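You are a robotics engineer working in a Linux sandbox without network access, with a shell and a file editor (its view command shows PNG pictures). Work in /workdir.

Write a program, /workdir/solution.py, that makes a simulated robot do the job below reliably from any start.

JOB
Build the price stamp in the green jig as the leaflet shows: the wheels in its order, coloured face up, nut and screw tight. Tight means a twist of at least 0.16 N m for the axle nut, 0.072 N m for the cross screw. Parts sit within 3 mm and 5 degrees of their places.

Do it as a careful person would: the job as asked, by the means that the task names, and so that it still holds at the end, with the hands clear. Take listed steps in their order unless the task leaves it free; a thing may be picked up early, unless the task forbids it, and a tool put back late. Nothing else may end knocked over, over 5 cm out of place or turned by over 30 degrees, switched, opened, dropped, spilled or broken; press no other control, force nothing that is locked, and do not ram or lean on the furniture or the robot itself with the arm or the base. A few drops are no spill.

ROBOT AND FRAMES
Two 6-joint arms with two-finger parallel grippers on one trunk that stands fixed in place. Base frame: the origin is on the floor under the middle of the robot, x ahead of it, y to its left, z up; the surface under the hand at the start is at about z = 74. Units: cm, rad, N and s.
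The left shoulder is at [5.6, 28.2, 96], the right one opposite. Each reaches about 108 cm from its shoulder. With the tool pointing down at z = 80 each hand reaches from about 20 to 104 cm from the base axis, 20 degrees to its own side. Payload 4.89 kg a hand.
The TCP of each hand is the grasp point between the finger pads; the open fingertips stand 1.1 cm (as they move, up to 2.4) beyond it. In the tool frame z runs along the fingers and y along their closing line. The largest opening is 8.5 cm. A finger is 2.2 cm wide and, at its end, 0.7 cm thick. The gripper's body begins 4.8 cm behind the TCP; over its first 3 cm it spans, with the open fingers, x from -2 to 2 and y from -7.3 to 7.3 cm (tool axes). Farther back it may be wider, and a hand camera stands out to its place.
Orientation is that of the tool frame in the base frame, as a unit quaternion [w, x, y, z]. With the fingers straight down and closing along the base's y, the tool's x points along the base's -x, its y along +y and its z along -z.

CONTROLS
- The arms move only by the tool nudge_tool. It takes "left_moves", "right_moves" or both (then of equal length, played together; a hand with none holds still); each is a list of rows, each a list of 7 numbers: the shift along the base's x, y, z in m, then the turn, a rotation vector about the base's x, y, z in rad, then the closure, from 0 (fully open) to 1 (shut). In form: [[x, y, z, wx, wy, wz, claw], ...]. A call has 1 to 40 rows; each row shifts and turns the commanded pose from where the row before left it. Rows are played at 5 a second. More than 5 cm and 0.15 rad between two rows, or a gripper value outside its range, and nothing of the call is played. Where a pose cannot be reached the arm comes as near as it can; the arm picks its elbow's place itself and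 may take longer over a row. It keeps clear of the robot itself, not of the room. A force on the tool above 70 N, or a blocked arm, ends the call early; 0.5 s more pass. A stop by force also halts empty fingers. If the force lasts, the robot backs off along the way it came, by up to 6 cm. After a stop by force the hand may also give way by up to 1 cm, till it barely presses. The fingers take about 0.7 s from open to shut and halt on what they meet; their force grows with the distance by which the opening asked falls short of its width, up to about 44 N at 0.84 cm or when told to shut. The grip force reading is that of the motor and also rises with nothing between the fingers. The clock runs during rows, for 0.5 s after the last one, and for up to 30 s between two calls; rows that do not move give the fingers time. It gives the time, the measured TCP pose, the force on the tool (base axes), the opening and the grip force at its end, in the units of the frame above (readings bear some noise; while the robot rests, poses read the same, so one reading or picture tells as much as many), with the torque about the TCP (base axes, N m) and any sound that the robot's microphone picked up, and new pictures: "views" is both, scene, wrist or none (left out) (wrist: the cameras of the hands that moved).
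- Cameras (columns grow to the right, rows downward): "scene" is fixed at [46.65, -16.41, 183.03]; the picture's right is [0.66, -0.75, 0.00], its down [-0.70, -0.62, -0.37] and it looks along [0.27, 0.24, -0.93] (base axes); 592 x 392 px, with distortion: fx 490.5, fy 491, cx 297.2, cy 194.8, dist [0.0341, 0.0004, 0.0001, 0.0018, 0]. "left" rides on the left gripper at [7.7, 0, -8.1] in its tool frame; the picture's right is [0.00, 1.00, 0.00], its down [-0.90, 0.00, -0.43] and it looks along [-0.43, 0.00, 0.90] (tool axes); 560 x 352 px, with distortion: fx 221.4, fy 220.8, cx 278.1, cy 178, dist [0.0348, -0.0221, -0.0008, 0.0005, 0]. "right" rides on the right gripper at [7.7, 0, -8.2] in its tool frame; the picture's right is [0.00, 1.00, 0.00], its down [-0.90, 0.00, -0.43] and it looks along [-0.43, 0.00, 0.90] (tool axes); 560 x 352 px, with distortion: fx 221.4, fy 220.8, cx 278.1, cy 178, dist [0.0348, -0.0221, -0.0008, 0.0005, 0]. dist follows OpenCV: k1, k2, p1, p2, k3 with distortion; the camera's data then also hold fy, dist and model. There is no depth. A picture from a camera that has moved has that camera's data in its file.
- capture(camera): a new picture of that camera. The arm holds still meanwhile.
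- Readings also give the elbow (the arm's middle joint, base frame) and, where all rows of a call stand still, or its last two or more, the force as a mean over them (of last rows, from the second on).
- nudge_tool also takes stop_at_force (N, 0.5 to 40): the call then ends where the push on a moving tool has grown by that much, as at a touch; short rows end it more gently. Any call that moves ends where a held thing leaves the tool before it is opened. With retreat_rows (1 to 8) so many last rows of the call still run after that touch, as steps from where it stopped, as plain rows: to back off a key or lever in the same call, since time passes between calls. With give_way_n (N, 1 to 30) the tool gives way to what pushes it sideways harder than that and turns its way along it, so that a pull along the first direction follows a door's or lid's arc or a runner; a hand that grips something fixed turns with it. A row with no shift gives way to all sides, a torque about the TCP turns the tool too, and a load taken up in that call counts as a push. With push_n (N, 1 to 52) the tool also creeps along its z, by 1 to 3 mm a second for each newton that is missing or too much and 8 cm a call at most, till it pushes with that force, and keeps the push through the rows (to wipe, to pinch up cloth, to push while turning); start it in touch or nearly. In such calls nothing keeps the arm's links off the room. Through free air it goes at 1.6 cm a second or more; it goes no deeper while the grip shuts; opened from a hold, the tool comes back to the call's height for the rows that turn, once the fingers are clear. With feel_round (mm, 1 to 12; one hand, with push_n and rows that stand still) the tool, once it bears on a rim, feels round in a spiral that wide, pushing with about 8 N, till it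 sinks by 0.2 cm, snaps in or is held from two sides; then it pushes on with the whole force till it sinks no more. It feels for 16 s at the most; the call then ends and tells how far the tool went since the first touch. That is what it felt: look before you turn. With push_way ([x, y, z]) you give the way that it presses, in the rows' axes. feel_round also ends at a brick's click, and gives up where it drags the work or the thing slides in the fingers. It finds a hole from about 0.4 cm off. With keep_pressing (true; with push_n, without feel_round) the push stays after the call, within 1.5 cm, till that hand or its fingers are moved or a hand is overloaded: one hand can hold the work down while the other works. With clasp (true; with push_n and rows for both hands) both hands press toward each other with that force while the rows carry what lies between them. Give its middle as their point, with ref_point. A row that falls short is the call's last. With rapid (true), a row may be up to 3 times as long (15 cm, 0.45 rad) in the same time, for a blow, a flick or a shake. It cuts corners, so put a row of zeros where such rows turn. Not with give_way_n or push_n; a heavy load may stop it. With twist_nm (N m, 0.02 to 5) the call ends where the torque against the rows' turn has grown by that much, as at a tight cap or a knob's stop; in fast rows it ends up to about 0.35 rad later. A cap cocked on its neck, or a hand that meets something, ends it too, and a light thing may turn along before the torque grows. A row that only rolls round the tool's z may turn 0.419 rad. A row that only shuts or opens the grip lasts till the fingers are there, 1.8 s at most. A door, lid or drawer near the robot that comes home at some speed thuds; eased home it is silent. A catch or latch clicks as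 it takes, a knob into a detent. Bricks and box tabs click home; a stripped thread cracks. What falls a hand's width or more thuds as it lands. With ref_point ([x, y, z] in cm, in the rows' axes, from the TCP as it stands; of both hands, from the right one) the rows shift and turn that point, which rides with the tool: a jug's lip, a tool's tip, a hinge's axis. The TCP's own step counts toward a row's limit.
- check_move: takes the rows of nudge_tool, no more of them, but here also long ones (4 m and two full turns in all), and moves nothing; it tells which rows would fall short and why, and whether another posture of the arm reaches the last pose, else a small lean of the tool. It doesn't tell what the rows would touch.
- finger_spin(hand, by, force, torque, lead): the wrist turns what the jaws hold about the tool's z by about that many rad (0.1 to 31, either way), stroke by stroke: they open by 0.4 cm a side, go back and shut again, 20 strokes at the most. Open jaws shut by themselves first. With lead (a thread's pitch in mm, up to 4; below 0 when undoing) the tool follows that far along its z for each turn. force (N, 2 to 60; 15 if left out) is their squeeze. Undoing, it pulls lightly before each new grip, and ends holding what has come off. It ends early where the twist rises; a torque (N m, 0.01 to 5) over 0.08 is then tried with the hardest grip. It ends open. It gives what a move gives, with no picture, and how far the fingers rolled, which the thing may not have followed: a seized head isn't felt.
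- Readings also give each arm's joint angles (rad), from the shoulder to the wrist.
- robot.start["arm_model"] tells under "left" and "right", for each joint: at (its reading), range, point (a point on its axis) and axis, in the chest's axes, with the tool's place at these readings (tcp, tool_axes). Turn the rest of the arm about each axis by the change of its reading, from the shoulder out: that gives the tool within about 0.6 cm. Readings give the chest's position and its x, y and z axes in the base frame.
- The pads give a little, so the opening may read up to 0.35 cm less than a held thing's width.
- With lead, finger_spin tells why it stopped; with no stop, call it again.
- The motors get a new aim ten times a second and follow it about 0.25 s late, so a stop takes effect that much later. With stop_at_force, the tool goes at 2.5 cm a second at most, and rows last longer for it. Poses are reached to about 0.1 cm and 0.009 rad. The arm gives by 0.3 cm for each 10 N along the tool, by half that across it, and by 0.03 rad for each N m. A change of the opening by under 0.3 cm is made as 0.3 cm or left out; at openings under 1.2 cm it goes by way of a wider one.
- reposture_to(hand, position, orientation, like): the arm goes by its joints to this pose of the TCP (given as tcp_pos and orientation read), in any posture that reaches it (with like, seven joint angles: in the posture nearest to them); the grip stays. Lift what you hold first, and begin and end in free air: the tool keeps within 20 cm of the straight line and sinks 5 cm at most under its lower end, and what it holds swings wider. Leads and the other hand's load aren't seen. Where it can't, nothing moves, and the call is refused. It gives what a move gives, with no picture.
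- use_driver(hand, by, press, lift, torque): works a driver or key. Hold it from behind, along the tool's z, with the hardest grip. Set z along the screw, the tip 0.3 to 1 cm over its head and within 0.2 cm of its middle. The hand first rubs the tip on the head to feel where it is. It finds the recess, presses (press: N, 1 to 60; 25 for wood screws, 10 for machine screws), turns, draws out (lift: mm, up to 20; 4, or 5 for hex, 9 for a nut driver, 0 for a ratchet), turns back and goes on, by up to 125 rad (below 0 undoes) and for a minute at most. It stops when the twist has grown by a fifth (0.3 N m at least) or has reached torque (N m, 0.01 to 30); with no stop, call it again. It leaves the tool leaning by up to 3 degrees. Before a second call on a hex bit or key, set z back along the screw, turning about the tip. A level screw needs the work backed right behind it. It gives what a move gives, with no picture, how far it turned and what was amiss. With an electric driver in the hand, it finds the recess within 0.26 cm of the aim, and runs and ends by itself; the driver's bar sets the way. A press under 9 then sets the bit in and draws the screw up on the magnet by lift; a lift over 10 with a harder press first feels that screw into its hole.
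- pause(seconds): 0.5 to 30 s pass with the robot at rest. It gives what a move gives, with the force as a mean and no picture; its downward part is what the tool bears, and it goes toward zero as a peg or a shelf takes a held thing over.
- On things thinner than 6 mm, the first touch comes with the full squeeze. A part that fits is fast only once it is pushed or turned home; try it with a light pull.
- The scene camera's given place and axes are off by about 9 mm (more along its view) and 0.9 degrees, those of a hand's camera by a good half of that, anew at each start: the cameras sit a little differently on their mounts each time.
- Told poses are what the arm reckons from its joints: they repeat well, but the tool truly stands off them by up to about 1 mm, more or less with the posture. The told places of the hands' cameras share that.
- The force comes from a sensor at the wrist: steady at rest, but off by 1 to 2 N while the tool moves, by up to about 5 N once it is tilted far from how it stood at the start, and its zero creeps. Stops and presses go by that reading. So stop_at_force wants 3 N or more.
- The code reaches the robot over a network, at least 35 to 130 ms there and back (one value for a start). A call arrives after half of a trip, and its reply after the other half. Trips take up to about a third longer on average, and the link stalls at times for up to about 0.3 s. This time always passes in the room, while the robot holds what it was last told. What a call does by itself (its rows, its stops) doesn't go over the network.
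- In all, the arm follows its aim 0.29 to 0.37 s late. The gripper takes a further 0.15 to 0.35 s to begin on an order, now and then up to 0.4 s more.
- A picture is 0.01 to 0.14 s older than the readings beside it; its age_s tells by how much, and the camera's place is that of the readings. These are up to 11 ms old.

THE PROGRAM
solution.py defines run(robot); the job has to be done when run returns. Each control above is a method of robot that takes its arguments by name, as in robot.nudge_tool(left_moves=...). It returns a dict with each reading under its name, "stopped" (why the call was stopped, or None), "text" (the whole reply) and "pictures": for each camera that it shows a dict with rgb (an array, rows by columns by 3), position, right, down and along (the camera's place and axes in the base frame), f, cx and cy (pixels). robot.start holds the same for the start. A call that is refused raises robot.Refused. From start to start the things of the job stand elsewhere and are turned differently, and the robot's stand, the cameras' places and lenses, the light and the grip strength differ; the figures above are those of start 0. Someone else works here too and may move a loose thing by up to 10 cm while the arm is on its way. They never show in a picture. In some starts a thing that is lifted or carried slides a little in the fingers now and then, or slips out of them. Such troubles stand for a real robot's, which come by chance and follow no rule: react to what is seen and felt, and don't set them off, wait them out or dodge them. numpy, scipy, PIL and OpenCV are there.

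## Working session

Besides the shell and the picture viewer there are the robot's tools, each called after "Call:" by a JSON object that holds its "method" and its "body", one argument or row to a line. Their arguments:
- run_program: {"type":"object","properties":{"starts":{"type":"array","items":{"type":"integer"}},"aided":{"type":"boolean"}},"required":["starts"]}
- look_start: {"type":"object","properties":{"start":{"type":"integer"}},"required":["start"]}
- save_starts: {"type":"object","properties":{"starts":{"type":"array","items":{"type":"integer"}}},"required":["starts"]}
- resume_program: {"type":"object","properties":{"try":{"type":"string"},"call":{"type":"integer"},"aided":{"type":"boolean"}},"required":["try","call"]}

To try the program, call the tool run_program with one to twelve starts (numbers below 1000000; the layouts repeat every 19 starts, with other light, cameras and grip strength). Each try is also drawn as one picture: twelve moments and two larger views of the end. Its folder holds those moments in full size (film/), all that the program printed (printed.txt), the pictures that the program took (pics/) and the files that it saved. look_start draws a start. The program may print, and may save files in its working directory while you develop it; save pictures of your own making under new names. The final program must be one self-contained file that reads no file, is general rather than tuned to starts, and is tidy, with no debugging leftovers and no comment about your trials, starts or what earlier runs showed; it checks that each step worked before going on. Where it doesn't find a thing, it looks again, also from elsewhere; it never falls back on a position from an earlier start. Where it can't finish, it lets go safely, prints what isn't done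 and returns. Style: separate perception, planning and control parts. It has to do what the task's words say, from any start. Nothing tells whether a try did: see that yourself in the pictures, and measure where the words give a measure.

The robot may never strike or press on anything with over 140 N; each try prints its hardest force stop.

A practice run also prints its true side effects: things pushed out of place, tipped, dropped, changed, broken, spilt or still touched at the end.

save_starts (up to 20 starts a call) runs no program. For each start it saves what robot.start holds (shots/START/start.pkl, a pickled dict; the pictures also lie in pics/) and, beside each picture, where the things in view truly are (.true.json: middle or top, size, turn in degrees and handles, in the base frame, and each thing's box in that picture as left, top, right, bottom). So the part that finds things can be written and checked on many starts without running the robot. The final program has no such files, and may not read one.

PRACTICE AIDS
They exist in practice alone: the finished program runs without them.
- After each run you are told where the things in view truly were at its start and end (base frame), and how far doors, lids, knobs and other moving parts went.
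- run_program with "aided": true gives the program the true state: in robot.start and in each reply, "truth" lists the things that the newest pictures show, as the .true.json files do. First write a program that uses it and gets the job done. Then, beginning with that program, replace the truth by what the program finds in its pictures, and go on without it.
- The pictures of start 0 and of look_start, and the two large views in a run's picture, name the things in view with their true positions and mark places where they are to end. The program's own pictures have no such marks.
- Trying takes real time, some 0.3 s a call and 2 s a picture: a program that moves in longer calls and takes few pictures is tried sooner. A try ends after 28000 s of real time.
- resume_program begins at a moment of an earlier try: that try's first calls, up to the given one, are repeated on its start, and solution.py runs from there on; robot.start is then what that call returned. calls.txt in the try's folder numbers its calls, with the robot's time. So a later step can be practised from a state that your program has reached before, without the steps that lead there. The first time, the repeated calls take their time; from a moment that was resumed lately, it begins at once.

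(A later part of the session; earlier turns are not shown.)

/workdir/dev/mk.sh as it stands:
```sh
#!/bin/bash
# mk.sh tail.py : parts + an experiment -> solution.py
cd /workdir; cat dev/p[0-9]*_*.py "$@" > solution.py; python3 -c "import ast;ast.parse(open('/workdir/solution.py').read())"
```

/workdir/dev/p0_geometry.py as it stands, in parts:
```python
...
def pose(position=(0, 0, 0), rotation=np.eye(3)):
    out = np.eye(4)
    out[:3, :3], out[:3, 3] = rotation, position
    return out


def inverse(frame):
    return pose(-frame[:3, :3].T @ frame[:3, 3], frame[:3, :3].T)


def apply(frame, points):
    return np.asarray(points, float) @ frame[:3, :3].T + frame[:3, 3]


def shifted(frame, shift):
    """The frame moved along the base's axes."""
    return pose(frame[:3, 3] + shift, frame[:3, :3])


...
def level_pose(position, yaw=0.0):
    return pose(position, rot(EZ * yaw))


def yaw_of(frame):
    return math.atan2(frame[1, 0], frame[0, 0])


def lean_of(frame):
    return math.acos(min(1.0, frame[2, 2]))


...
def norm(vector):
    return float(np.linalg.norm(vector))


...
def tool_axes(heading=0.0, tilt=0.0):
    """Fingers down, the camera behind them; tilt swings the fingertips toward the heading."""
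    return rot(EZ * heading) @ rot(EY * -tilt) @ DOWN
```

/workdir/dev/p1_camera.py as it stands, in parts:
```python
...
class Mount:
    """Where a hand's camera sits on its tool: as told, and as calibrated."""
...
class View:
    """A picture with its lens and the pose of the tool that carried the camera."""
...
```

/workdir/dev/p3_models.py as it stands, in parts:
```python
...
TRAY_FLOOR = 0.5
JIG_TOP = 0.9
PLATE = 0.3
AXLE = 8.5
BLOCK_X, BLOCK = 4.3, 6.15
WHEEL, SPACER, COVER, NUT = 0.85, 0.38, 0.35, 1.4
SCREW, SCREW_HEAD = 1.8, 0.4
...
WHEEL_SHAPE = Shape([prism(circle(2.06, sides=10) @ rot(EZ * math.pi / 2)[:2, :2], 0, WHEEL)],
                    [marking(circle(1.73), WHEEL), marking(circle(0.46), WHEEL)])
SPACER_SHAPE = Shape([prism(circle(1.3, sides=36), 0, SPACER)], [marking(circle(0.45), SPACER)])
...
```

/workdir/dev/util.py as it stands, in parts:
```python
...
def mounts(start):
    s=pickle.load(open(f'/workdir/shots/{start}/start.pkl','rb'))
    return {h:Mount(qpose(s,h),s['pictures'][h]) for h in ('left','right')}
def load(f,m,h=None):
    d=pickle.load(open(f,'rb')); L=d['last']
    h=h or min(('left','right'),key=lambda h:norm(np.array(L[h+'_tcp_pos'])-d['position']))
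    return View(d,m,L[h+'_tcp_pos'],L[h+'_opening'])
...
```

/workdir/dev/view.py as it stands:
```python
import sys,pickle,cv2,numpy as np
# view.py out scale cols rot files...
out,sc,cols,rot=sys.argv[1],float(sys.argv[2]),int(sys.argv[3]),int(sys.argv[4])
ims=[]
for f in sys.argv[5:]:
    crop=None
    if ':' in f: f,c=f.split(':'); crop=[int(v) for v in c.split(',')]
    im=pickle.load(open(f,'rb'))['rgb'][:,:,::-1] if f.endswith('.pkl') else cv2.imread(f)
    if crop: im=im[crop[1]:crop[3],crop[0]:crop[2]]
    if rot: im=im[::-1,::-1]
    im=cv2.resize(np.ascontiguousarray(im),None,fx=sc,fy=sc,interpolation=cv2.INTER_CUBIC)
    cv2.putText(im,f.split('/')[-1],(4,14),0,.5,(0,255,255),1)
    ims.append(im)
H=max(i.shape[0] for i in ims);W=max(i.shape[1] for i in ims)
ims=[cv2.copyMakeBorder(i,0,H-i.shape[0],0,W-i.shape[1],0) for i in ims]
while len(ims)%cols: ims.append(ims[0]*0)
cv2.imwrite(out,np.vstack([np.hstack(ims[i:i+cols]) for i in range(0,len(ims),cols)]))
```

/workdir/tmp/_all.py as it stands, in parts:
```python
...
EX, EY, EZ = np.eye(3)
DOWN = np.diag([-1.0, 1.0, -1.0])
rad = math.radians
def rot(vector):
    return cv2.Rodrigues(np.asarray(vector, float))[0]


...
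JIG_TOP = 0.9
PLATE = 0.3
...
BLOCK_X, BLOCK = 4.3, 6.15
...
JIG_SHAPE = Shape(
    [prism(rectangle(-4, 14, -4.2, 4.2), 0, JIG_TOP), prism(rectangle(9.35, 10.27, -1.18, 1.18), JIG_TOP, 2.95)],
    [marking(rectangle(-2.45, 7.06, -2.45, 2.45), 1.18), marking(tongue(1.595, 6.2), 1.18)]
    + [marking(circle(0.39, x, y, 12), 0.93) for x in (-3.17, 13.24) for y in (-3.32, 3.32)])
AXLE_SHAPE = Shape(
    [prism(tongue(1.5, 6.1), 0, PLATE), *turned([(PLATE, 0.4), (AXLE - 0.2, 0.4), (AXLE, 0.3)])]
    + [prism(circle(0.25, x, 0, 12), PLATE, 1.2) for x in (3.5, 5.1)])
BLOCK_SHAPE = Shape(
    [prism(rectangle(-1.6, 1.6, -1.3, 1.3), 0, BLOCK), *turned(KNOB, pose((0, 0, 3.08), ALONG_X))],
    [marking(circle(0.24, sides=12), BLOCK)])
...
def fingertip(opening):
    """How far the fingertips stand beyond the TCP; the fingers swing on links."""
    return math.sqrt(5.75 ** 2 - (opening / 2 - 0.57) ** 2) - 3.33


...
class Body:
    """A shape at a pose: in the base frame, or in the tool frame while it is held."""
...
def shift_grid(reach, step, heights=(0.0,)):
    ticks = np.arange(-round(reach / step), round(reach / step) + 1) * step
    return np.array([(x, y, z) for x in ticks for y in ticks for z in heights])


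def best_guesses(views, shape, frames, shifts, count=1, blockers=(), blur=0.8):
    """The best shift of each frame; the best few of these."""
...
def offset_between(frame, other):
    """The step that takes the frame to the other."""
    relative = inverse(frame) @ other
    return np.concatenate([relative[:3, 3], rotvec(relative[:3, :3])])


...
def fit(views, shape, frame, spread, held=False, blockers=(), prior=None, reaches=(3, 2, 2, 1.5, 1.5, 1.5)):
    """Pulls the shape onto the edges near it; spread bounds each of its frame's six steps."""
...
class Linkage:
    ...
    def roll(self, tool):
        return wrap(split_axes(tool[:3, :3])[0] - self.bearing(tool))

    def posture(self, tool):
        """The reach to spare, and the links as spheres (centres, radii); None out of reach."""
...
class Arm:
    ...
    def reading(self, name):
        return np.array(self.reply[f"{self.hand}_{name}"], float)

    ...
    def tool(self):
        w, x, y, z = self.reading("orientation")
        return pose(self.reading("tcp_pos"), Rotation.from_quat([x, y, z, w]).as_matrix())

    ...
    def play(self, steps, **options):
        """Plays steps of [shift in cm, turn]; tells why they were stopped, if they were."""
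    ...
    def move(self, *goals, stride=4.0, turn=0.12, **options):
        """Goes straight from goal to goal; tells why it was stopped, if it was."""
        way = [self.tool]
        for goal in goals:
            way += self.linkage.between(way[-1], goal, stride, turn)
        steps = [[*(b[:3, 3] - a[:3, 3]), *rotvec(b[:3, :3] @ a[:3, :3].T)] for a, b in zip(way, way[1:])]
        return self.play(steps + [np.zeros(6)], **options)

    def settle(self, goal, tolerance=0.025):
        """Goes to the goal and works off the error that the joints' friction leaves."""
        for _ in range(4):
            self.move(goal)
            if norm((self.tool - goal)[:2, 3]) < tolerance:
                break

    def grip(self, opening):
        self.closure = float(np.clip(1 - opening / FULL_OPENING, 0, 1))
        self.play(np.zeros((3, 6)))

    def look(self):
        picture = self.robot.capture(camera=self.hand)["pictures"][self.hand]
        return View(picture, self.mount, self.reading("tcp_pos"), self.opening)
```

```bash
cd /workdir; cat > dev/xlib.py <<'EOF'
# ---- experiment helpers (dev only)
import pickle
np.set_printoptions(precision=3,suppress=True,linewidth=170)
MOUNTS0={'left':[[0.00359, -0.90157, -0.43263, 8.01782], [0.99999, 0.00498, -0.00207, 0.07007], [0.00402, -0.43261, 0.90157, -9.25659], [0.0, 0.0, 0.0, 1.0]],
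'right':[[0.00469, -0.90526, -0.42483, 7.51662], [0.99993, 0.00884, -0.0078, 0.06646], [0.01082, -0.42476, 0.90524, -7.03225], [0.0, 0.0, 0.0, 1.0]]}
JIG=level_pose((79.8,8.51,74.02),rad(-90))
def show(F): return '%s yaw %.2f lean %.2f'%(F[:3,3],np.degrees(yaw_of(F)),np.degrees(lean_of(F)))
class Rob:
    def __init__(s,robot):
        s.r=robot; s.start=dict(robot.start); s.Refused=robot.Refused; s.truth={}
        d=pickle.load(open('/workdir/shots/0/start.pkl','rb')) if False else None
    def __getattr__(s,k):
        def f(**kw):
            r=getattr(s.r,k)(**kw)
            if r.get('truth'): s.seen=r['truth']
            return r
        return f
def setup(robot):
    rb=Rob(robot); arms={}
    if 'arm_model' not in rb.start: rb.start['arm_model']=ARM_MODEL
    pics=dict(rb.start.get('pictures') or {})
    for h in ('left','right'):
        if h not in pics: pics[h]=robot.capture(camera=h)['pictures'][h]
    rb.start['pictures']=pics
    if 'left_tcp_pos' not in rb.start: rb.start.update({k:v for k,v in robot.pause(seconds=.5).items() if k!='pictures'})
    for h in ('left','right'):
        a=arms[h]=Arm(rb,h); a.mount.told=np.array(TOLD0[h]); a.mount.true=np.array(MOUNTS0[h])
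        a.closure=1.0 if a.reading('gripper_force')>30 else max(0,1-a.opening/8.51)
    return rb,arms['left'],arms['right']
def snap(a,name):
    v=a.look()
    pickle.dump(dict(rgb=v.rgb.astype(np.uint8),tool=v.tool,opening=v.opening,focal=v.focal,centre=v.centre,dist=v.dist,true=v.mount.true,told=v.mount.told),open(name+'.pkl','wb'))
    return v
def st(a,tag):
    r=a.reply
    print('%-14s'%tag,'t',r['t'],a.tool[:3,3],'F',r.get(a.hand+'_mean force',r[a.hand+'_wrist_force']),'T',r[a.hand+'_torque'],'op',a.opening,'gf',r[a.hand+'_gripper_force'],'|',r['stopped'],'|',r.get('sound'))
def extra(a):
    print('   TEXT', ' / '.join(l for l in a.reply['text'].split('\n') if not l.startswith(('left_','right_','chest','t:'))))
def aim_at(target,axes,dist):
    return pose(np.array(target)-axes@(np.array([7.7,0,-8.1])+dist*np.array([-.43,0,.903])),axes)
def tips_at(point,axes,opening):
    return pose(np.array(point)-axes[:,2]*fingertip(opening),axes)
def up(a,z):
    T=a.tool; T[2,3]=max(z,T[2,3]); return T
def over(T,z):
    T=T.copy(); T[2,3]=z; return T
def truth(rb,name,near):
    c=[t for t in rb.seen if t['name']==name]
    return min(c,key=lambda t:norm(np.array(t['centre'][:2])-near[:2]))
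def locate(rb,a,name,shape,near,heading,tag,tilt=0,z=92,guess=None,spread=(.5,.5,.2,0,0,.2)):
    vs=[]
    for k,dy in enumerate((-3,3)):
        A=tool_axes(heading,tilt)
        T=aim_at(np.array(near)+A[:,1]*dy,A,z-74+7)
        if k==0: a.move(up(a,z),over(T,max(z,T[2,3])),T)
        else: a.move(T)
        vs.append(snap(a,f'{tag}{k}'))
    t=truth(rb,name,np.array(near)); print(t)
    F=guess(t)
    F=best_guesses(vs,shape,[F],shift_grid(.4,.1))[0]
    b=fit(vs,shape,F,spread); print(tag,show(b.frame),'support %.2f'%b.support)
    return b.frame
def in_hand(a,shape,G,tag,spread=(.3,.1,.3,.02,.1,.02)):
    v=snap(a,tag); b=fit([v],shape,G,spread,held=True)
    print(tag,'in hand offset',offset_between(G,b.frame),'support %.2f'%b.support)
    return b.frame,v
def descend(a,dz,force=5,tag='descend',step=.3):
    s=a.move(shifted(a.tool,-EZ*dz),stride=step,stop_at_force=force); st(a,tag); return s
EOF
python3 - <<'EOF'
exec(open('/workdir/dev/util.py').read())
s=pickle.load(open('/workdir/shots/0/start.pkl','rb'))
m=mounts(0)
open('/workdir/dev/xlib.py','a').write('ARM_MODEL=%r\nTOLD0=%r\n'%(s['arm_model'],{h:m[h].told.tolist() for h in m}))
EOF
cat > tmp/e1.py <<'EOF'
def run(robot):
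    rb,L,R=setup(robot)
    R.move(pose((60,-42,100),DOWN))
    F=locate(rb,L,'axle plate',AXLE_SHAPE,(65.6,-.8,77),rad(-20),'ax',guess=lambda t:level_pose(t['centre'][:2]+[74],rad(t['yaw']))@pose((-2.3,0,0)))
    L.grip(3)
    T=tips_at(apply(F,(0,0,5.8)),tool_axes(yaw_of(F)),.8)
    L.move(over(T,90)); L.settle(shifted(T,EZ*4)); L.move(T,stride=.5,stop_at_force=5); st(L,'at grasp')
    L.grip(0); st(L,'gripped'); G=inverse(L.tool)@F
    L.move(shifted(L.tool,EZ*4)); st(L,'lifted')
    G,_=in_hand(L,AXLE_SHAPE,G,'axh0')
    goal=JIG@pose((0,0,JIG_TOP))
    L.move(shifted(goal,EZ*4)@inverse(G)); L.settle(shifted(goal,EZ*2.5)@inverse(G))
    G,v=in_hand(L,AXLE_SHAPE,G,'axh1')
    b=fit([v],JIG_SHAPE,JIG,(.3,.3,.3,0,0,.02),blockers=[Body(AXLE_SHAPE,v.tool@G)]); print('jig',show(b.frame),b.support)
    goal=b.frame@pose((0,0,JIG_TOP))
    L.settle(shifted(goal,EZ*.7)@inverse(G)); st(L,'hover')
    descend(L,1.2,step=.1); print('plate at',show(L.tool@G)); extra(L)
    L.grip(3); st(L,'released'); extra(L)
    L.move(shifted(L.tool,EZ*6)); v=snap(L,'axp')
    b=fit([v],AXLE_SHAPE,goal,(.3,.3,.3,.02,.02,.05)); print('placed',show(b.frame),b.support)
    L.move(up(L,95),pose((55,35,98),DOWN))
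    P=b.frame
    # block
    def gb(t):
        F=level_pose(t['centre'],rad(t['yaw']))@pose(rotation=rot(EY*rad(t['tilt'])))
        return F@pose((-3.15,0,-3.08))
    F=locate(rb,R,'handle block',BLOCK_SHAPE,(79,-42,77),rad(0),'bl',guess=gb,spread=(.5,.5,.5,.02,.1,.1))
    R.grip(4.5)
    T=F@tips_at((0,0,3.6),tool_axes(0),2.6)
    R.move(over(T,92),T@pose((0,0,-5))); R.settle(T@pose((0,0,-4))); R.move(T,stride=.5,stop_at_force=5); st(R,'at grasp')
    R.grip(0); st(R,'gripped'); G=inverse(R.tool)@F
    R.move(shifted(R.tool,EZ*6)); st(R,'lifted')
    G,_=in_hand(R,BLOCK_SHAPE,G,'blh0')
    goal=P@pose((BLOCK_X,0,PLATE))
    print('roll',np.degrees(R.linkage.roll(goal@inverse(G))),R.linkage.posture(goal@inverse(G)) is not None)
    R.move(up(R,92),over(goal@inverse(G),92)); R.settle(shifted(goal,EZ*3.5)@inverse(G))
    G,v=in_hand(R,BLOCK_SHAPE,G,'blh1')
    b=fit([v],JIG_SHAPE,JIG,(.3,.3,.3,0,0,.02),blockers=[Body(BLOCK_SHAPE,v.tool@G),Body(AXLE_SHAPE,P)]); print('jig',show(b.frame),b.support)
    b=fit([v],AXLE_SHAPE,b.frame@pose((0,0,JIG_TOP)),(.3,.3,.0,0,0,.03),blockers=[Body(BLOCK_SHAPE,v.tool@G)]); print('plate',show(b.frame),b.support)
    goal=b.frame@pose((BLOCK_X,0,PLATE))
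    R.settle(shifted(goal,EZ*1.4)@inverse(G)); st(R,'hover')
    descend(R,2,step=.1); print('block at',show(R.tool@G),'goal',show(goal)); extra(R)
    for f in (10,10):
        descend(R,1,force=f,step=.1); print('block at',show(R.tool@G)); extra(R)
    R.grip(4.5); st(R,'released'); extra(R)
    R.move(shifted(R.tool,EZ*6)); v=snap(R,'blp')
    b=fit([v],BLOCK_SHAPE,goal,(.3,.3,.3,.02,.02,.05)); print('placed',show(b.frame),b.support)
    R.move(up(R,95),pose((60,-42,100),DOWN))
EOF
dev/mk.sh dev/xlib.py tmp/e1.py
```

```text
(no output)
```

Call:
{"method": "run_program", "body": {
  "starts": [0],
  "aided": true
}}

```text
start 0: the program ran to its end; ended at 101 s after 58 calls; force stops 0; side effects: none; picture: runs/006_start0/film.png
truly, at the start (base frame, cm): axle plate middle [66.3, 1.4, 78.2], turned 71.0 degrees; handle block middle [78.2, -40.8, 76.5], turned 143.0 degrees; cover plate middle [72.3, -16.0, 75.5], turned -90.0 degrees; type wheel middle [54.4, 20.3, 74.4], turned -22.0 degrees; spacer middle [86.4, 39.2, 75.5], turned -90.0 degrees; type wheel middle [86.4, 13.9, 74.4], turned -33.0 degrees; spacer middle [86.4, 33.4, 75.5], turned -90.0 degrees; type wheel middle [64.8, 10.4, 74.4], turned -62.0 degrees; spacer middle [86.4, 27.6, 75.5], turned -90.0 degrees; type wheel middle [75.6, 25.6, 74.9], turned 166.0 degrees; spacer middle [86.4, 21.8, 75.5], turned -90.0 degrees; type wheel middle [77.1, 38.5, 74.9], turned -127.0 degrees; axle nut middle [98.8, -22.4, 74.7], turned 62.0 degrees; cross screw middle [78.6, -8.4, 74.3], turned -65.0 degrees; stubby screwdriver middle [72.3, -27.5, 76.1], turned -90.0 degrees; frame tray middle [78.8, -22.5, 75.1], turned -90.0 degrees
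truly, at the end (base frame, cm): axle plate middle [79.8, 6.2, 79.2], turned -90.0 degrees; handle block middle [79.7, 1.0, 78.5], turned -90.0 degrees; cover plate middle [72.3, -16.0, 75.5], turned -90.0 degrees; type wheel middle [54.4, 20.3, 74.4], turned -22.0 degrees; spacer middle [86.4, 39.2, 75.5], turned -90.0 degrees; type wheel middle [86.4, 13.9, 74.4], turned -33.0 degrees; spacer middle [86.4, 33.4, 75.5], turned -90.0 degrees; type wheel middle [64.8, 10.4, 74.4], turned -62.0 degrees; spacer middle [86.4, 27.6, 75.5], turned -90.0 degrees; type wheel middle [75.6, 25.6, 74.9], turned 166.0 degrees; spacer middle [86.4, 21.8, 75.5], turned -90.0 degrees; type wheel middle [77.1, 38.5, 74.9], turned -127.0 degrees; axle nut middle [98.8, -22.4, 74.7], turned 62.0 degrees; cross screw middle [78.6, -8.4, 74.3], turned -65.0 degrees; letter s block middle [72.0, -52.9, 75.7], turned -94.0 degrees; stubby screwdriver middle [72.3, -27.5, 76.1], turned -90.0 degrees
6.19] F [0.1, 0.1, -1.8] T [-0.06, 0.01, -0.03] op 2.58 gf 43.7 | None | None
blh0 in hand offset [-0.085 -0.055 -0.136  0.002  0.011  0.003] support 0.72
roll -113.62072573808557 True
blh1 in hand offset [-0.012 -0.008  0.049 -0.001 -0.011 -0.004] support 0.92
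jig [79.796  8.511 73.98 ] yaw -90.01 lean 0.00 0.8833265900611877
plate [79.784  8.455 74.88 ] yaw -90.11 lean 0.00 0.9721401333808899
hover          t 85.8 [79.76  4.12 82.6 ] F [-0.5, -0.4, -1.2] T [0.07, -0.07, 0.01] op 2.58 gf 44.1 | None | None
descend        t 89.7 [79.75  4.09 81.4 ] F [-0.2, -0.2, 1.5] T [0.07, -0.02, 0.0] op 2.58 gf 43.9 | stopped in row 16 (right hand): the force on the tool changed by as much as was asked; the commanded pose now lies on the row's line, as far along as the tool got | None
block at [79.721  4.167 75.347] yaw -90.01 lean 0.17 goal [79.776  4.155 75.18 ] yaw -90.11 lean 0.00
   TEXT right joints allow a turn about the tool's z of: [1.047, -4.887] / stopped in row 16 (right hand): the force on the tool changed by as much as was asked; the commanded pose now lies on the row's line, as far along as the tool got
descend        t 91.8 [79.76  4.1  81.4 ] F [0.1, -0.7, 1.6] T [0.12, -0.04, 0.0] op 2.58 gf 43.9 | stopped in row 8 (right hand): the force on the tool changed by as much as was asked; the commanded pose now lies on the row's line, as far along as the tool got | None
block at [79.74   4.185 75.347] yaw -90.01 lean 0.08
   TEXT right joints allow a turn about the tool's z of: [1.047, -4.887] / stopped in row 8 (right hand): the force on the tool changed by as much as was asked; the commanded pose now lies on the row's line, as far along as the tool got
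descend        t 93.9 [79.76  4.1  81.4 ] F [0.0, -0.3, 1.1] T [0.08, -0.08, 0.0] op 2.58 gf 43.5 | stopped in row 8 (right hand): the force on the tool changed by as much as was asked; the commanded pose now lies on the row's line, as far along as the tool got | None
block at [79.74   4.185 75.347] yaw -90.01 lean 0.08
   TEXT right joints allow a turn about the tool's z of: [1.047, -4.887] / stopped in row 8 (right hand): the force on the tool changed by as much as was asked; the commanded pose now lies on the row's line, as far along as the tool got
released       t 95.7 [79.76  4.1  81.39] F [-0.16, -0.29, 0.82] T [0.04, -0.02, 0.0] op 4.52 gf 0.0 | None | None
   TEXT right joints allow a turn about the tool's z of: [1.047, -4.887]
placed [79.732  4.115 75.34 ] yaw -90.13 lean 0.21 0.9376261830329895
```

```bash
cd /workdir; head -c 3000 runs/006_start0/printed.txt; tail -n 22 runs/006_start0/calls.txt | cut -c1-150
```

```text
{'name': 'axle plate', 'centre': [66.3, 1.4, 78.2], 'size': [7.6, 3.0, 8.5], 'yaw': 71.0, 'tilt': 0, 'foot_top_z': [74.0, 82.5]}
ax [65.586 -0.783 74.057] yaw 71.18 lean 0.00 support 0.91
at grasp       t 20.0 [65.59 -0.78 82.25] F [-0.2, -0.4, 0.1] T [0.07, -0.02, 0.01] op 3.0 gf 0.1 | None | None
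gripped        t 22.0 [65.6  -0.77 82.25] F [-0.24, -0.39, 0.09] T [0.09, -0.04, 0.01] op 0.8 gf 43.5 | None | None
lifted         t 23.1 [65.59 -0.78 86.24] F [0.3, -0.5, -1.5] T [0.05, 0.05, -0.02] op 0.8 gf 44.2 | None | None
axh0 in hand offset [ 0.133 -0.031 -0.092 -0.002 -0.009 -0.004] support 0.91
axh1 in hand offset [-0.072  0.007  0.084  0.001  0.001  0.006] support 0.97
jig [79.788  8.506 74.066] yaw -90.04 lean 0.00 0.8625485301017761
hover          t 38.4 [79.85  8.46 83.83] F [0.2, -0.1, -1.3] T [0.04, 0.02, 0.0] op 0.8 gf 44.1 | None | None
descend        t 40.6 [79.78  8.45 83.54] F [0.1, -0.7, 0.3] T [0.11, 0.03, 0.01] op 0.8 gf 43.9 | stopped in row 8 (left hand): the force on the tool changed by as much as was asked; the commanded pose now lies on the row's line, as far along as the tool got | None
plate at [79.815  8.519 75.338] yaw -89.84 lean 0.44
   TEXT left joints allow a turn about the tool's z of: [1.745, -4.363] / stopped in row 8 (left hand): the force on the tool changed by as much as was asked; the commanded pose now lies on the row's line, as far along as the tool got
released       t 42.4 [79.78  8.46 83.54] F [0.06, -0.47, -0.1] T [0.06, 0.02, 0.01] op 3.0 gf 0.0 | None | None
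   TEXT left joints allow a turn about the tool's z of: [1.745, -4.363]
placed [79.771  8.387 74.871] yaw -90.28 lean 0.19 0.9809586405754089
{'name': 'handle block', 'centre': [78.2, -40.8, 76.5], 'size': [9.5, 2.8, 6.2], 'yaw': 143.0, 'tilt': 18, 'foot_top_z': [72.1, 80.9]}
bl [ 81.267 -43.152  74.463] yaw 142.77 lean 17.68 support 0.85
at grasp       t 63.8 [ 79.86 -42.02  80.16] F [-0.2, -0.3, 0.0] T [0.0, -0.01, 0.02] op 4.52 gf 0.0 | None | None
gripped        t 66.0 [ 79.86 -42.02  80.15] F [-0.15, -0.02, -0.04] T [0.02, -0.02, 0.02] op 2.58 gf 43.3 | None | None
lifted         t 67.3 [ 79.82 -42.03  86.19] F [0.1, 0.1, -1.8] T [-0.06, 0.01, -0.03] op 2.58 gf 43.7 | None | None
blh0 in hand offset [-0.085 -0.055 -0.136  0.002  0.011  0.003] support 0.72
roll -113.62072573808557 True
blh1 in hand offset [-0.012 -0.008  0.049 -0.001 -0.011 -0.004] support 0.92
jig [79.796  8.511 73.98 ] yaw -90.01 lean 0.00 0.8833265900611877
plate [79.784  8.455 74.88 ] yaw -90.11 lean 0.00 0.9721401333808899
hover          t 85.8 [79.76  4.12 82.6 ] F [-0.5, -0.4, -1.2] T [0.07, -0.07, 0.01] op 2.58 gf 44.1 | None | None
descend        t 89.7 [79.75  4.09 81.4 ] F [-0.2, -0.2, 1.5] T [0.07, -0.02, 0.0] op 2.58 gf 43.9 | stopped in row 16 (right hand): the force on the tool changed by as much as was asked; the commanded pose now lies on the row's line, as far along as the tool got | None
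block at [79.721  4.167 75.347] yaw -90.01 lean 0.17 goal [79.776  4.1537 61.3 s nudge_tool
38 63.8 s nudge_tool
39 66.0 s nudge_tool
40 67.3 s nudge_tool
41 67.4 s capture
42 76.2 s nudge_tool
43 77.6 s nudge_tool
44 78.7 s nudge_tool
45 79.9 s nudge_tool
46 81.0 s nudge_tool
47 81.1 s capture
48 82.4 s nudge_tool
49 83.5 s nudge_tool
50 84.7 s nudge_tool
51 85.8 s nudge_tool
52 89.7 s nudge_tool
53 91.8 s nudge_tool
54 93.9 s nudge_tool
55 95.7 s nudge_tool
56 97.0 s nudge_tool
57 97.1 s capture
58 101.3 s nudge_tool
```

View /workdir/runs/006_start0/film.png

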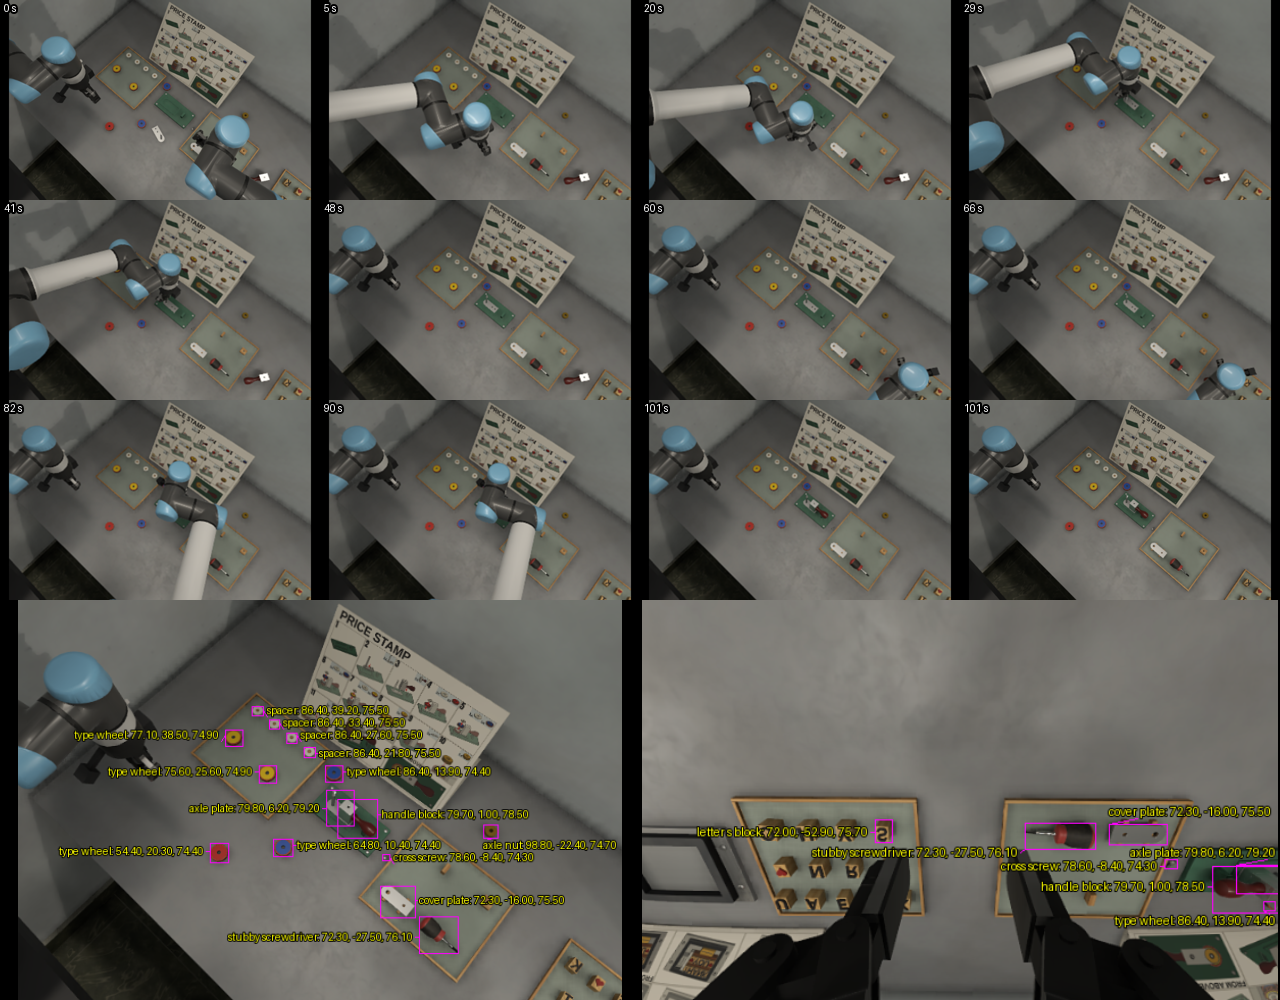

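```bash
cd /workdir; cat >> dev/xlib.py <<'EOF'
_log=open('log.txt','w')
import builtins
def print(*a): builtins.print(*a,file=_log,flush=True)
def st(a,tag):
    r=a.reply
    print('%-10s'%tag,'t',r['t'],a.tool[:3,3],'F',r.get(a.hand+'_mean force',r[a.hand+'_wrist_force']),'T',r[a.hand+'_torque'],'op',a.opening,'gf',r[a.hand+'_gripper_force'],'|',(r['stopped'] or '').replace('the force on the tool changed by as much as was asked; the commanded pose now lies on the row\'s line, as far along as the tool got','TOUCH'))
def extra(a):
    t=[l for l in a.reply['text'].split('\n') if not l.startswith(('left_','right_','chest','t:','left joints allow','right joints allow','stopped in row'))]
    if t: print('   TEXT', ' / '.join(t))
EOF
sed -i 's/^JIG_TOP = 0.9/JIG_TOP = 0.95/; s/^PLATE = 0.3/PLATE = 0.38/; s/= 0.85, 0.38, 0.35, 1.4/= 0.9, 0.4, 0.38, 1.4/' dev/p3_models.py
cat > tmp/e2.py <<'EOF'
def stack(L,shape,G,z,tag,offs,thick):
    P=level_pose((79.78,8.46,74.97),rad(-90))
    A=tool_axes(rad(-90))
    def at(p): return pose(np.array(p)-A@G[:3,3],A)
    top=P[2,3]+AXLE
    L.move(up(L,90),over(at(P[:3,3]),90)); L.settle(at((79.78,8.46-3,top+.6)))
    G,v=in_hand(L,shape,G,tag+'h1')
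    b=fit([v],JIG_SHAPE,JIG,(.3,.3,.3,0,0,.02),blockers=[Body(shape,v.tool@G),Body(AXLE_SHAPE,P),Body(BLOCK_SHAPE,P@pose((4.3,0,.4)))]); print('jig',show(b.frame),b.support)
    b=fit([v],AXLE_SHAPE,P,(.3,.3,.05,0,0,.01),blockers=[Body(shape,v.tool@G),Body(BLOCK_SHAPE,P@pose((4.3,0,.4)))]); print('plate',show(b.frame),b.support)
    c=b.frame[:3,3].copy(); c[2]=top
    for o in offs:
        L.move(at(c+(o[0],o[1],.4))); L.settle(at(c+(o[0],o[1],.3)))
        print('try',o,'actual',(L.tool@G)[:3,3]-c)
        s=descend(L,1.3,force=4,step=.1); print('    at',(L.tool@G)[:3,3]-c)
        if s and len(o)>2:
            L.play(np.zeros((2,6)),push_n=8,feel_round=o[2]); st(L,'feel'); extra(L); print('    at',(L.tool@G)[:3,3]-c)
        if o is not offs[-1]:
            L.move(shifted(L.tool,EZ*(top+.5-(L.tool@G)[2,3])),stride=.3); 
            G,v=in_hand(L,shape,G,tag+'h2')
    descend(L,(L.tool@G)[2,3]-z+.3,force=5,step=.4); print('    at',(L.tool@G)[:3,3]-c,'above seat',(L.tool@G)[2,3]-z); extra(L)
    snap(L,tag+'down')
    L.grip(L.opening+.9); st(L,'released'); extra(L)
    L.move(shifted(L.tool,EZ*8),stride=2); snap(L,tag+'after')
def run(robot):
    rb,L,R=setup(robot)
    F=locate(rb,L,'type wheel',WHEEL_SHAPE,(54.4,20.3,74.5),rad(-20),'w',z=88,guess=lambda t:level_pose(t['centre'][:2]+[74],rad(t['yaw']+18)))
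    L.grip(5.2)
    T=tips_at(apply(F,(0,0,.15)),tool_axes(yaw_of(F)+rad(-18)),3.9)
    L.move(over(T,82)); L.settle(shifted(T,EZ*2)); L.move(T,stride=.3,stop_at_force=5); st(L,'at grasp')
    L.grip(0); st(L,'gripped'); G=inverse(L.tool)@F
    L.move(shifted(L.tool,EZ*4)); st(L,'lifted')
    G,_=in_hand(L,WHEEL_SHAPE,G,'wh0')
    stack(L,WHEEL_SHAPE,G,75.37,'w',[(0,0),(.1,0),(.2,0),(0,.1),(0,.2),(0,-.2),(.35,0,4),(0,0)],.9)
    F=locate(rb,L,'spacer',SPACER_SHAPE,(86.4,21.8,75.5),rad(0),'s',z=90,guess=lambda t:level_pose(t['centre'][:2]+[75.3],0))
    L.grip(3.6)
    T=tips_at(apply(F,(0,0,-.02)),tool_axes(rad(-45)),2.6)
    L.move(over(T,84)); L.settle(shifted(T,EZ*2)); L.move(T,stride=.3,stop_at_force=5); st(L,'at grasp')
    L.grip(0); st(L,'gripped'); G=inverse(L.tool)@F
    L.move(shifted(L.tool,EZ*4),stride=1); st(L,'lifted')
    G,_=in_hand(L,SPACER_SHAPE,G,'sh0')
    stack(L,SPACER_SHAPE,G,76.27,'s',[(0,0),(.1,0),(.2,0),(0,.2),(0,-.3,4),(0,0)],.4)
    L.move(up(L,95),pose((55,35,98),DOWN))
EOF
dev/mk.sh dev/xlib.py tmp/e2.py
```

```text
(no output)
```

Call:
{"method": "resume_program", "body": {
  "try": "006_start0",
  "call": 58,
  "aided": true
}}

```text
start 0: the program ran to its end; ended at 319 s after 138 calls; force stops 0; side effects: none; picture: runs/007_start0/film.png
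truly, at the start (base frame, cm): axle plate middle [66.3, 1.4, 78.2], turned 71.0 degrees; handle block middle [78.2, -40.8, 76.5], turned 143.0 degrees; cover plate middle [72.3, -16.0, 75.5], turned -90.0 degrees; type wheel middle [54.4, 20.3, 74.4], turned -22.0 degrees; spacer middle [86.4, 39.2, 75.5], turned -90.0 degrees; type wheel middle [86.4, 13.9, 74.4], turned -33.0 degrees; spacer middle [86.4, 33.4, 75.5], turned -90.0 degrees; type wheel middle [64.8, 10.4, 74.4], turned -62.0 degrees; spacer middle [86.4, 27.6, 75.5], turned -90.0 degrees; type wheel middle [75.6, 25.6, 74.9], turned 166.0 degrees; spacer middle [86.4, 21.8, 75.5], turned -90.0 degrees; type wheel middle [77.1, 38.5, 74.9], turned -127.0 degrees; axle nut middle [98.8, -22.4, 74.7], turned 62.0 degrees; cross screw middle [78.6, -8.4, 74.3], turned -65.0 degrees; stubby screwdriver middle [72.3, -27.5, 76.1], turned -90.0 degrees; frame tray middle [78.8, -22.5, 75.1], turned -90.0 degrees
truly, at the end (base frame, cm): axle plate middle [79.8, 6.2, 79.2], turned -90.0 degrees; handle block middle [79.8, 1.0, 78.5], turned -91.0 degrees; cover plate middle [72.3, -16.0, 75.5], turned -90.0 degrees; type wheel middle [79.8, 8.5, 75.8], turned -90.0 degrees; spacer middle [86.4, 39.2, 75.5], turned -90.0 degrees; type wheel middle [86.4, 13.9, 74.4], turned -33.0 degrees; spacer middle [86.4, 33.4, 75.5], turned -90.0 degrees; type wheel middle [64.8, 10.4, 74.4], turned -62.0 degrees; spacer middle [86.4, 27.6, 75.5], turned -90.0 degrees; type wheel middle [75.6, 25.6, 74.9], turned 166.0 degrees; spacer middle [79.8, 8.5, 76.5], turned -135.0 degrees; type wheel middle [77.1, 38.5, 74.9], turned -127.0 degrees; axle nut middle [98.8, -22.4, 74.7], turned 62.0 degrees; cross screw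 middle [78.6, -8.4, 74.3], turned -65.0 degrees; letter s block middle [72.0, -52.9, 75.7], turned -94.0 degrees; stubby screwdriver middle [72.3, -27.5, 76.1], turned -90.0 degrees
```

```bash
cd /workdir; cat $(ls -d runs/* | tail -1)/log.txt
```

```text
{'name': 'type wheel', 'centre': [54.4, 20.3, 74.4], 'size': [4.1, 3.9, 0.9], 'yaw': -22.0, 'tilt': 0, 'foot_top_z': [74.0, 74.9]}
w [54.326 20.363 74.03 ] yaw -4.65 lean 0.00 support 0.84
at grasp   t 112.5 [54.37 20.35 76.39] F [-0.2, 0.1, -0.7] T [-0.01, -0.03, 0.01] op 5.21 gf 0.1 | 
gripped    t 114.4 [54.38 20.35 76.39] F [-0.04, -0.18, -0.39] T [0.04, -0.01, 0.03] op 3.91 gf 44.0 | 
lifted     t 115.6 [54.37 20.35 80.42] F [0.2, -0.4, -0.9] T [0.07, 0.02, -0.01] op 3.91 gf 43.9 | 
wh0 in hand offset [ 0.03  -0.026 -0.095 -0.006 -0.003  0.002] support 0.67
wh1 in hand offset [-0.033  0.026  0.05   0.009  0.008  0.007] support 0.72
jig [79.804  8.475 73.99 ] yaw -89.99 lean 0.00 0.8002631664276123
plate [79.797  8.487 74.951] yaw -90.04 lean 0.00 0.9520595073699951
try (0, 0) actual [-0.013  0.002  0.285]
descend    t 126.7 [79.78  8.39 84.87] F [-0.1, -0.5, -0.1] T [0.08, 0.0, 0.02] op 3.91 gf 44.4 | 
    at [-0.027 -0.025 -1.005]
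try (0.1, 0) actual [ 0.077 -0.028  0.235]
descend    t 136.0 [79.9   8.4  84.82] F [-0.2, -0.7, 0.2] T [0.13, 0.0, 0.0] op 3.91 gf 43.3 | 
    at [ 0.097 -0.018 -1.055]
wh2 in hand offset [ 0.039 -0.018 -0.045  0.    -0.009  0.006] support 0.64
try (0.2, 0) actual [0.223 0.009 0.309]
descend    t 142.7 [80.03  8.48 85.9 ] F [-0.8, -0.5, 0.4] T [0.1, -0.09, 0.01] op 3.91 gf 44.1 | stopped in row 7 (left hand): TOUCH
    at [ 0.223  0.019 -0.021]
wh2 in hand offset [-0.016  0.009  0.024  0.     0.002  0.007] support 0.64
try (0, 0.1) actual [0.09  0.083 0.273]
descend    t 153.4 [79.89  8.51 84.95] F [0.0, -0.9, -0.1] T [0.14, 0.0, 0.02] op 3.91 gf 44.0 | 
    at [ 0.1    0.053 -0.947]
wh2 in hand offset [ 0.018 -0.005 -0.025 -0.    -0.005 -0.001] support 0.66
try (0, 0.2) actual [0.078 0.179 0.278]
descend    t 163.4 [79.87  8.64 85.92] F [0.3, -0.6, 0.7] T [0.07, 0.01, -0.01] op 3.91 gf 43.3 | stopped in row 8 (left hand): TOUCH
    at [ 0.068  0.179 -0.002]
wh2 in hand offset [-0.014  0.001  0.02  -0.003  0.004  0.005] support 0.66
try (0, -0.2) actual [ 0.008 -0.232  0.347]
descend    t 170.5 [79.8   8.25 85.91] F [-0.2, -0.4, 0.5] T [0.07, -0.02, 0.02] op 3.91 gf 43.8 | stopped in row 8 (left hand): TOUCH
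    at [-0.005 -0.219  0.007]
wh2 in hand offset [ 0.011 -0.006 -0.021  0.001 -0.     0.   ] support 0.62
try (0.35, 0, 4) actual [0.298 0.053 0.317]
descend    t 179.8 [80.1   8.51 85.89] F [0.1, -0.7, 0.5] T [0.11, 0.01, 0.01] op 3.91 gf 43.5 | stopped in row 7 (left hand): TOUCH
    at [ 0.278  0.043 -0.033]
feel       t 197.1 [80.1   8.6  85.89] F [0.18, -1.01, 7.62] T [0.09, 0.05, 0.01] op 3.91 gf 43.7 | 
   TEXT the left tool went since the first touch: [-0.03, 0.07, -0.01]
    at [ 0.275  0.136 -0.033]
wh2 in hand offset [ 0.022  0.02   0.024  0.007 -0.019  0.006] support 0.65
try (0, 0) actual [-0.005 -0.011  0.321]
descend    t 204.5 [79.78  8.51 84.87] F [-0.1, -0.5, 0.0] T [0.07, -0.03, 0.03] op 3.91 gf 44.0 | 
    at [-0.005  0.019 -1.029]
descend    t 206.0 [79.83  8.49 83.94] F [0.5, -0.3, -1.1] T [0.07, 0.06, 0.0] op 3.91 gf 43.5 | stopped in row 5 (left hand): TOUCH
    at [ 0.045 -0.001 -1.959] above seat 6.141051835392588
released   t 207.8 [79.83  8.48 83.95] F [0.29, -0.37, -0.84] T [0.06, 0.04, 0.0] op 4.83 gf 0.2 | 
{'name': 'spacer', 'centre': [86.4, 21.8, 75.5], 'size': [2.6, 2.6, 0.4], 'yaw': -90.0, 'tilt': 0, 'foot_top_z': [75.3, 75.7]}
s [86.472 21.764 75.132] yaw 0.34 lean 0.00 support 0.87
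at grasp   t 226.7 [86.51 21.76 77.46] F [-0.1, -0.6, 0.4] T [0.1, -0.01, 0.01] op 3.65 gf 0.1 | 
gripped    t 228.7 [86.51 21.76 77.47] F [0.02, -0.7, -0.01] T [0.12, 0.0, 0.02] op 2.51 gf 43.4 | 
lifted     t 230.5 [86.46 21.76 81.48] F [0.5, -0.5, -0.9] T [0.08, 0.07, -0.03] op 2.51 gf 43.9 | 
sh0 in hand offset [ 0.059 -0.044 -0.065  0.004  0.016  0.   ] support 0.78
sh1 in hand offset [ 0.001  0.01   0.046  0.011 -0.022 -0.   ] support 0.87
jig [79.787  8.409 74.024] yaw -90.12 lean 0.00 0.6950348615646362
plate [79.788  8.501 74.951] yaw -89.82 lean 0.00 0.7539739012718201
try (0, 0) actual [0.039 0.043 0.223]
descend    t 245.5 [79.83  8.51 85.57] F [-0.2, -1.3, 0.6] T [0.1, -0.01, 0.01] op 2.51 gf 43.6 | stopped in row 9 (left hand): TOUCH
    at [ 0.039 -0.024 -0.256]
try (0.1, 0) actual [0.032 0.016 0.274]
descend    t 254.8 [79.8   8.51 84.8 ] F [-0.1, -0.3, -0.2] T [0.04, -0.03, 0.0] op 2.51 gf 43.9 | 
    at [ 0.008 -0.024 -1.026]
sh2 in hand offset [-0.024  0.013  0.023  0.008  0.013  0.   ] support 0.90
try (0.2, 0) actual [0.194 0.022 0.287]
descend    t 265.2 [80.03  8.55 85.65] F [-0.3, -0.5, 0.6] T [0.09, -0.03, 0.01] op 2.51 gf 43.6 | stopped in row 8 (left hand): TOUCH
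    at [ 0.234  0.032 -0.153]
sh2 in hand offset [-0.013  0.02   0.032  0.004  0.002  0.   ] support 0.89
try (0, 0.2) actual [0.045 0.208 0.25 ]
descend    t 275.0 [79.79  8.75 85.66] F [0.0, -0.4, 0.6] T [0.07, 0.0, 0.0] op 2.51 gf 43.4 | stopped in row 9 (left hand): TOUCH
    at [-0.015  0.268 -0.11 ]
sh2 in hand offset [-0.013  0.01   0.024  0.004  0.004  0.   ] support 0.88
try (0, -0.3, 4) actual [-0.015 -0.305  0.374]
descend    t 281.2 [79.79  8.16 85.65] F [-0.3, -0.6, 0.3] T [0.09, -0.03, 0.02] op 2.51 gf 44.1 | stopped in row 9 (left hand): TOUCH
    at [-0.005 -0.325 -0.096]
feel       t 290.8 [79.82  8.42 78.66] F [-0.22, -0.62, 3.96] T [0.07, -0.06, 0.02] op 2.51 gf 44.0 | stopped in row 2 (left hand): it sank and bears again, or is held from two sides; the commanded pose is now the measured one
   TEXT the left tool went since the first touch: [0.05, 0.23, -6.98]
    at [ 0.025 -0.052 -7.086]
sh2 in hand offset [-0.011  0.014  0.023  0.003  0.006  0.   ] support 0.94
try (0, 0) actual [-0.023 -0.005  0.288]
descend    t 306.4 [79.74  8.46 84.71] F [-0.3, -0.6, 0.0] T [0.1, -0.05, 0.03] op 2.51 gf 43.7 | 
    at [-0.053  0.005 -1.012]
descend    t 310.6 [79.81  8.44 78.67] F [0.4, -0.6, 1.2] T [0.1, 0.05, 0.02] op 2.51 gf 43.8 | stopped in row 18 (left hand): TOUCH
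    at [ 0.017 -0.015 -7.052] above seat 0.1479397054167464
released   t 312.7 [79.8   8.44 78.68] F [0.17, -0.54, 0.4] T [0.09, 0.01, 0.03] op 3.38 gf 0.0 | 
```

```bash
cd /workdir; cat >> dev/util.py <<'EOF'
def ld(f):
    d=pickle.load(open(f,'rb')); v=View.__new__(View); m=Mount.__new__(Mount); m.true=d['true']; m.told=d['told']
    v.rgb=d['rgb'].astype(np.float32); v.mount=m; v.size=np.array(v.rgb.shape[1::-1]); v.fields={}
    for k in ('tool','opening','focal','centre','dist'): setattr(v,k,d[k])
    return v
EOF
c=200,130,360,300; python3 dev/view.py tmp/a.png 3.3 3 1 runs/007_start0/{wh1,wdown,wafter,sh1,sdown,safter}.pkl:$c
```

```text
(no output)
```

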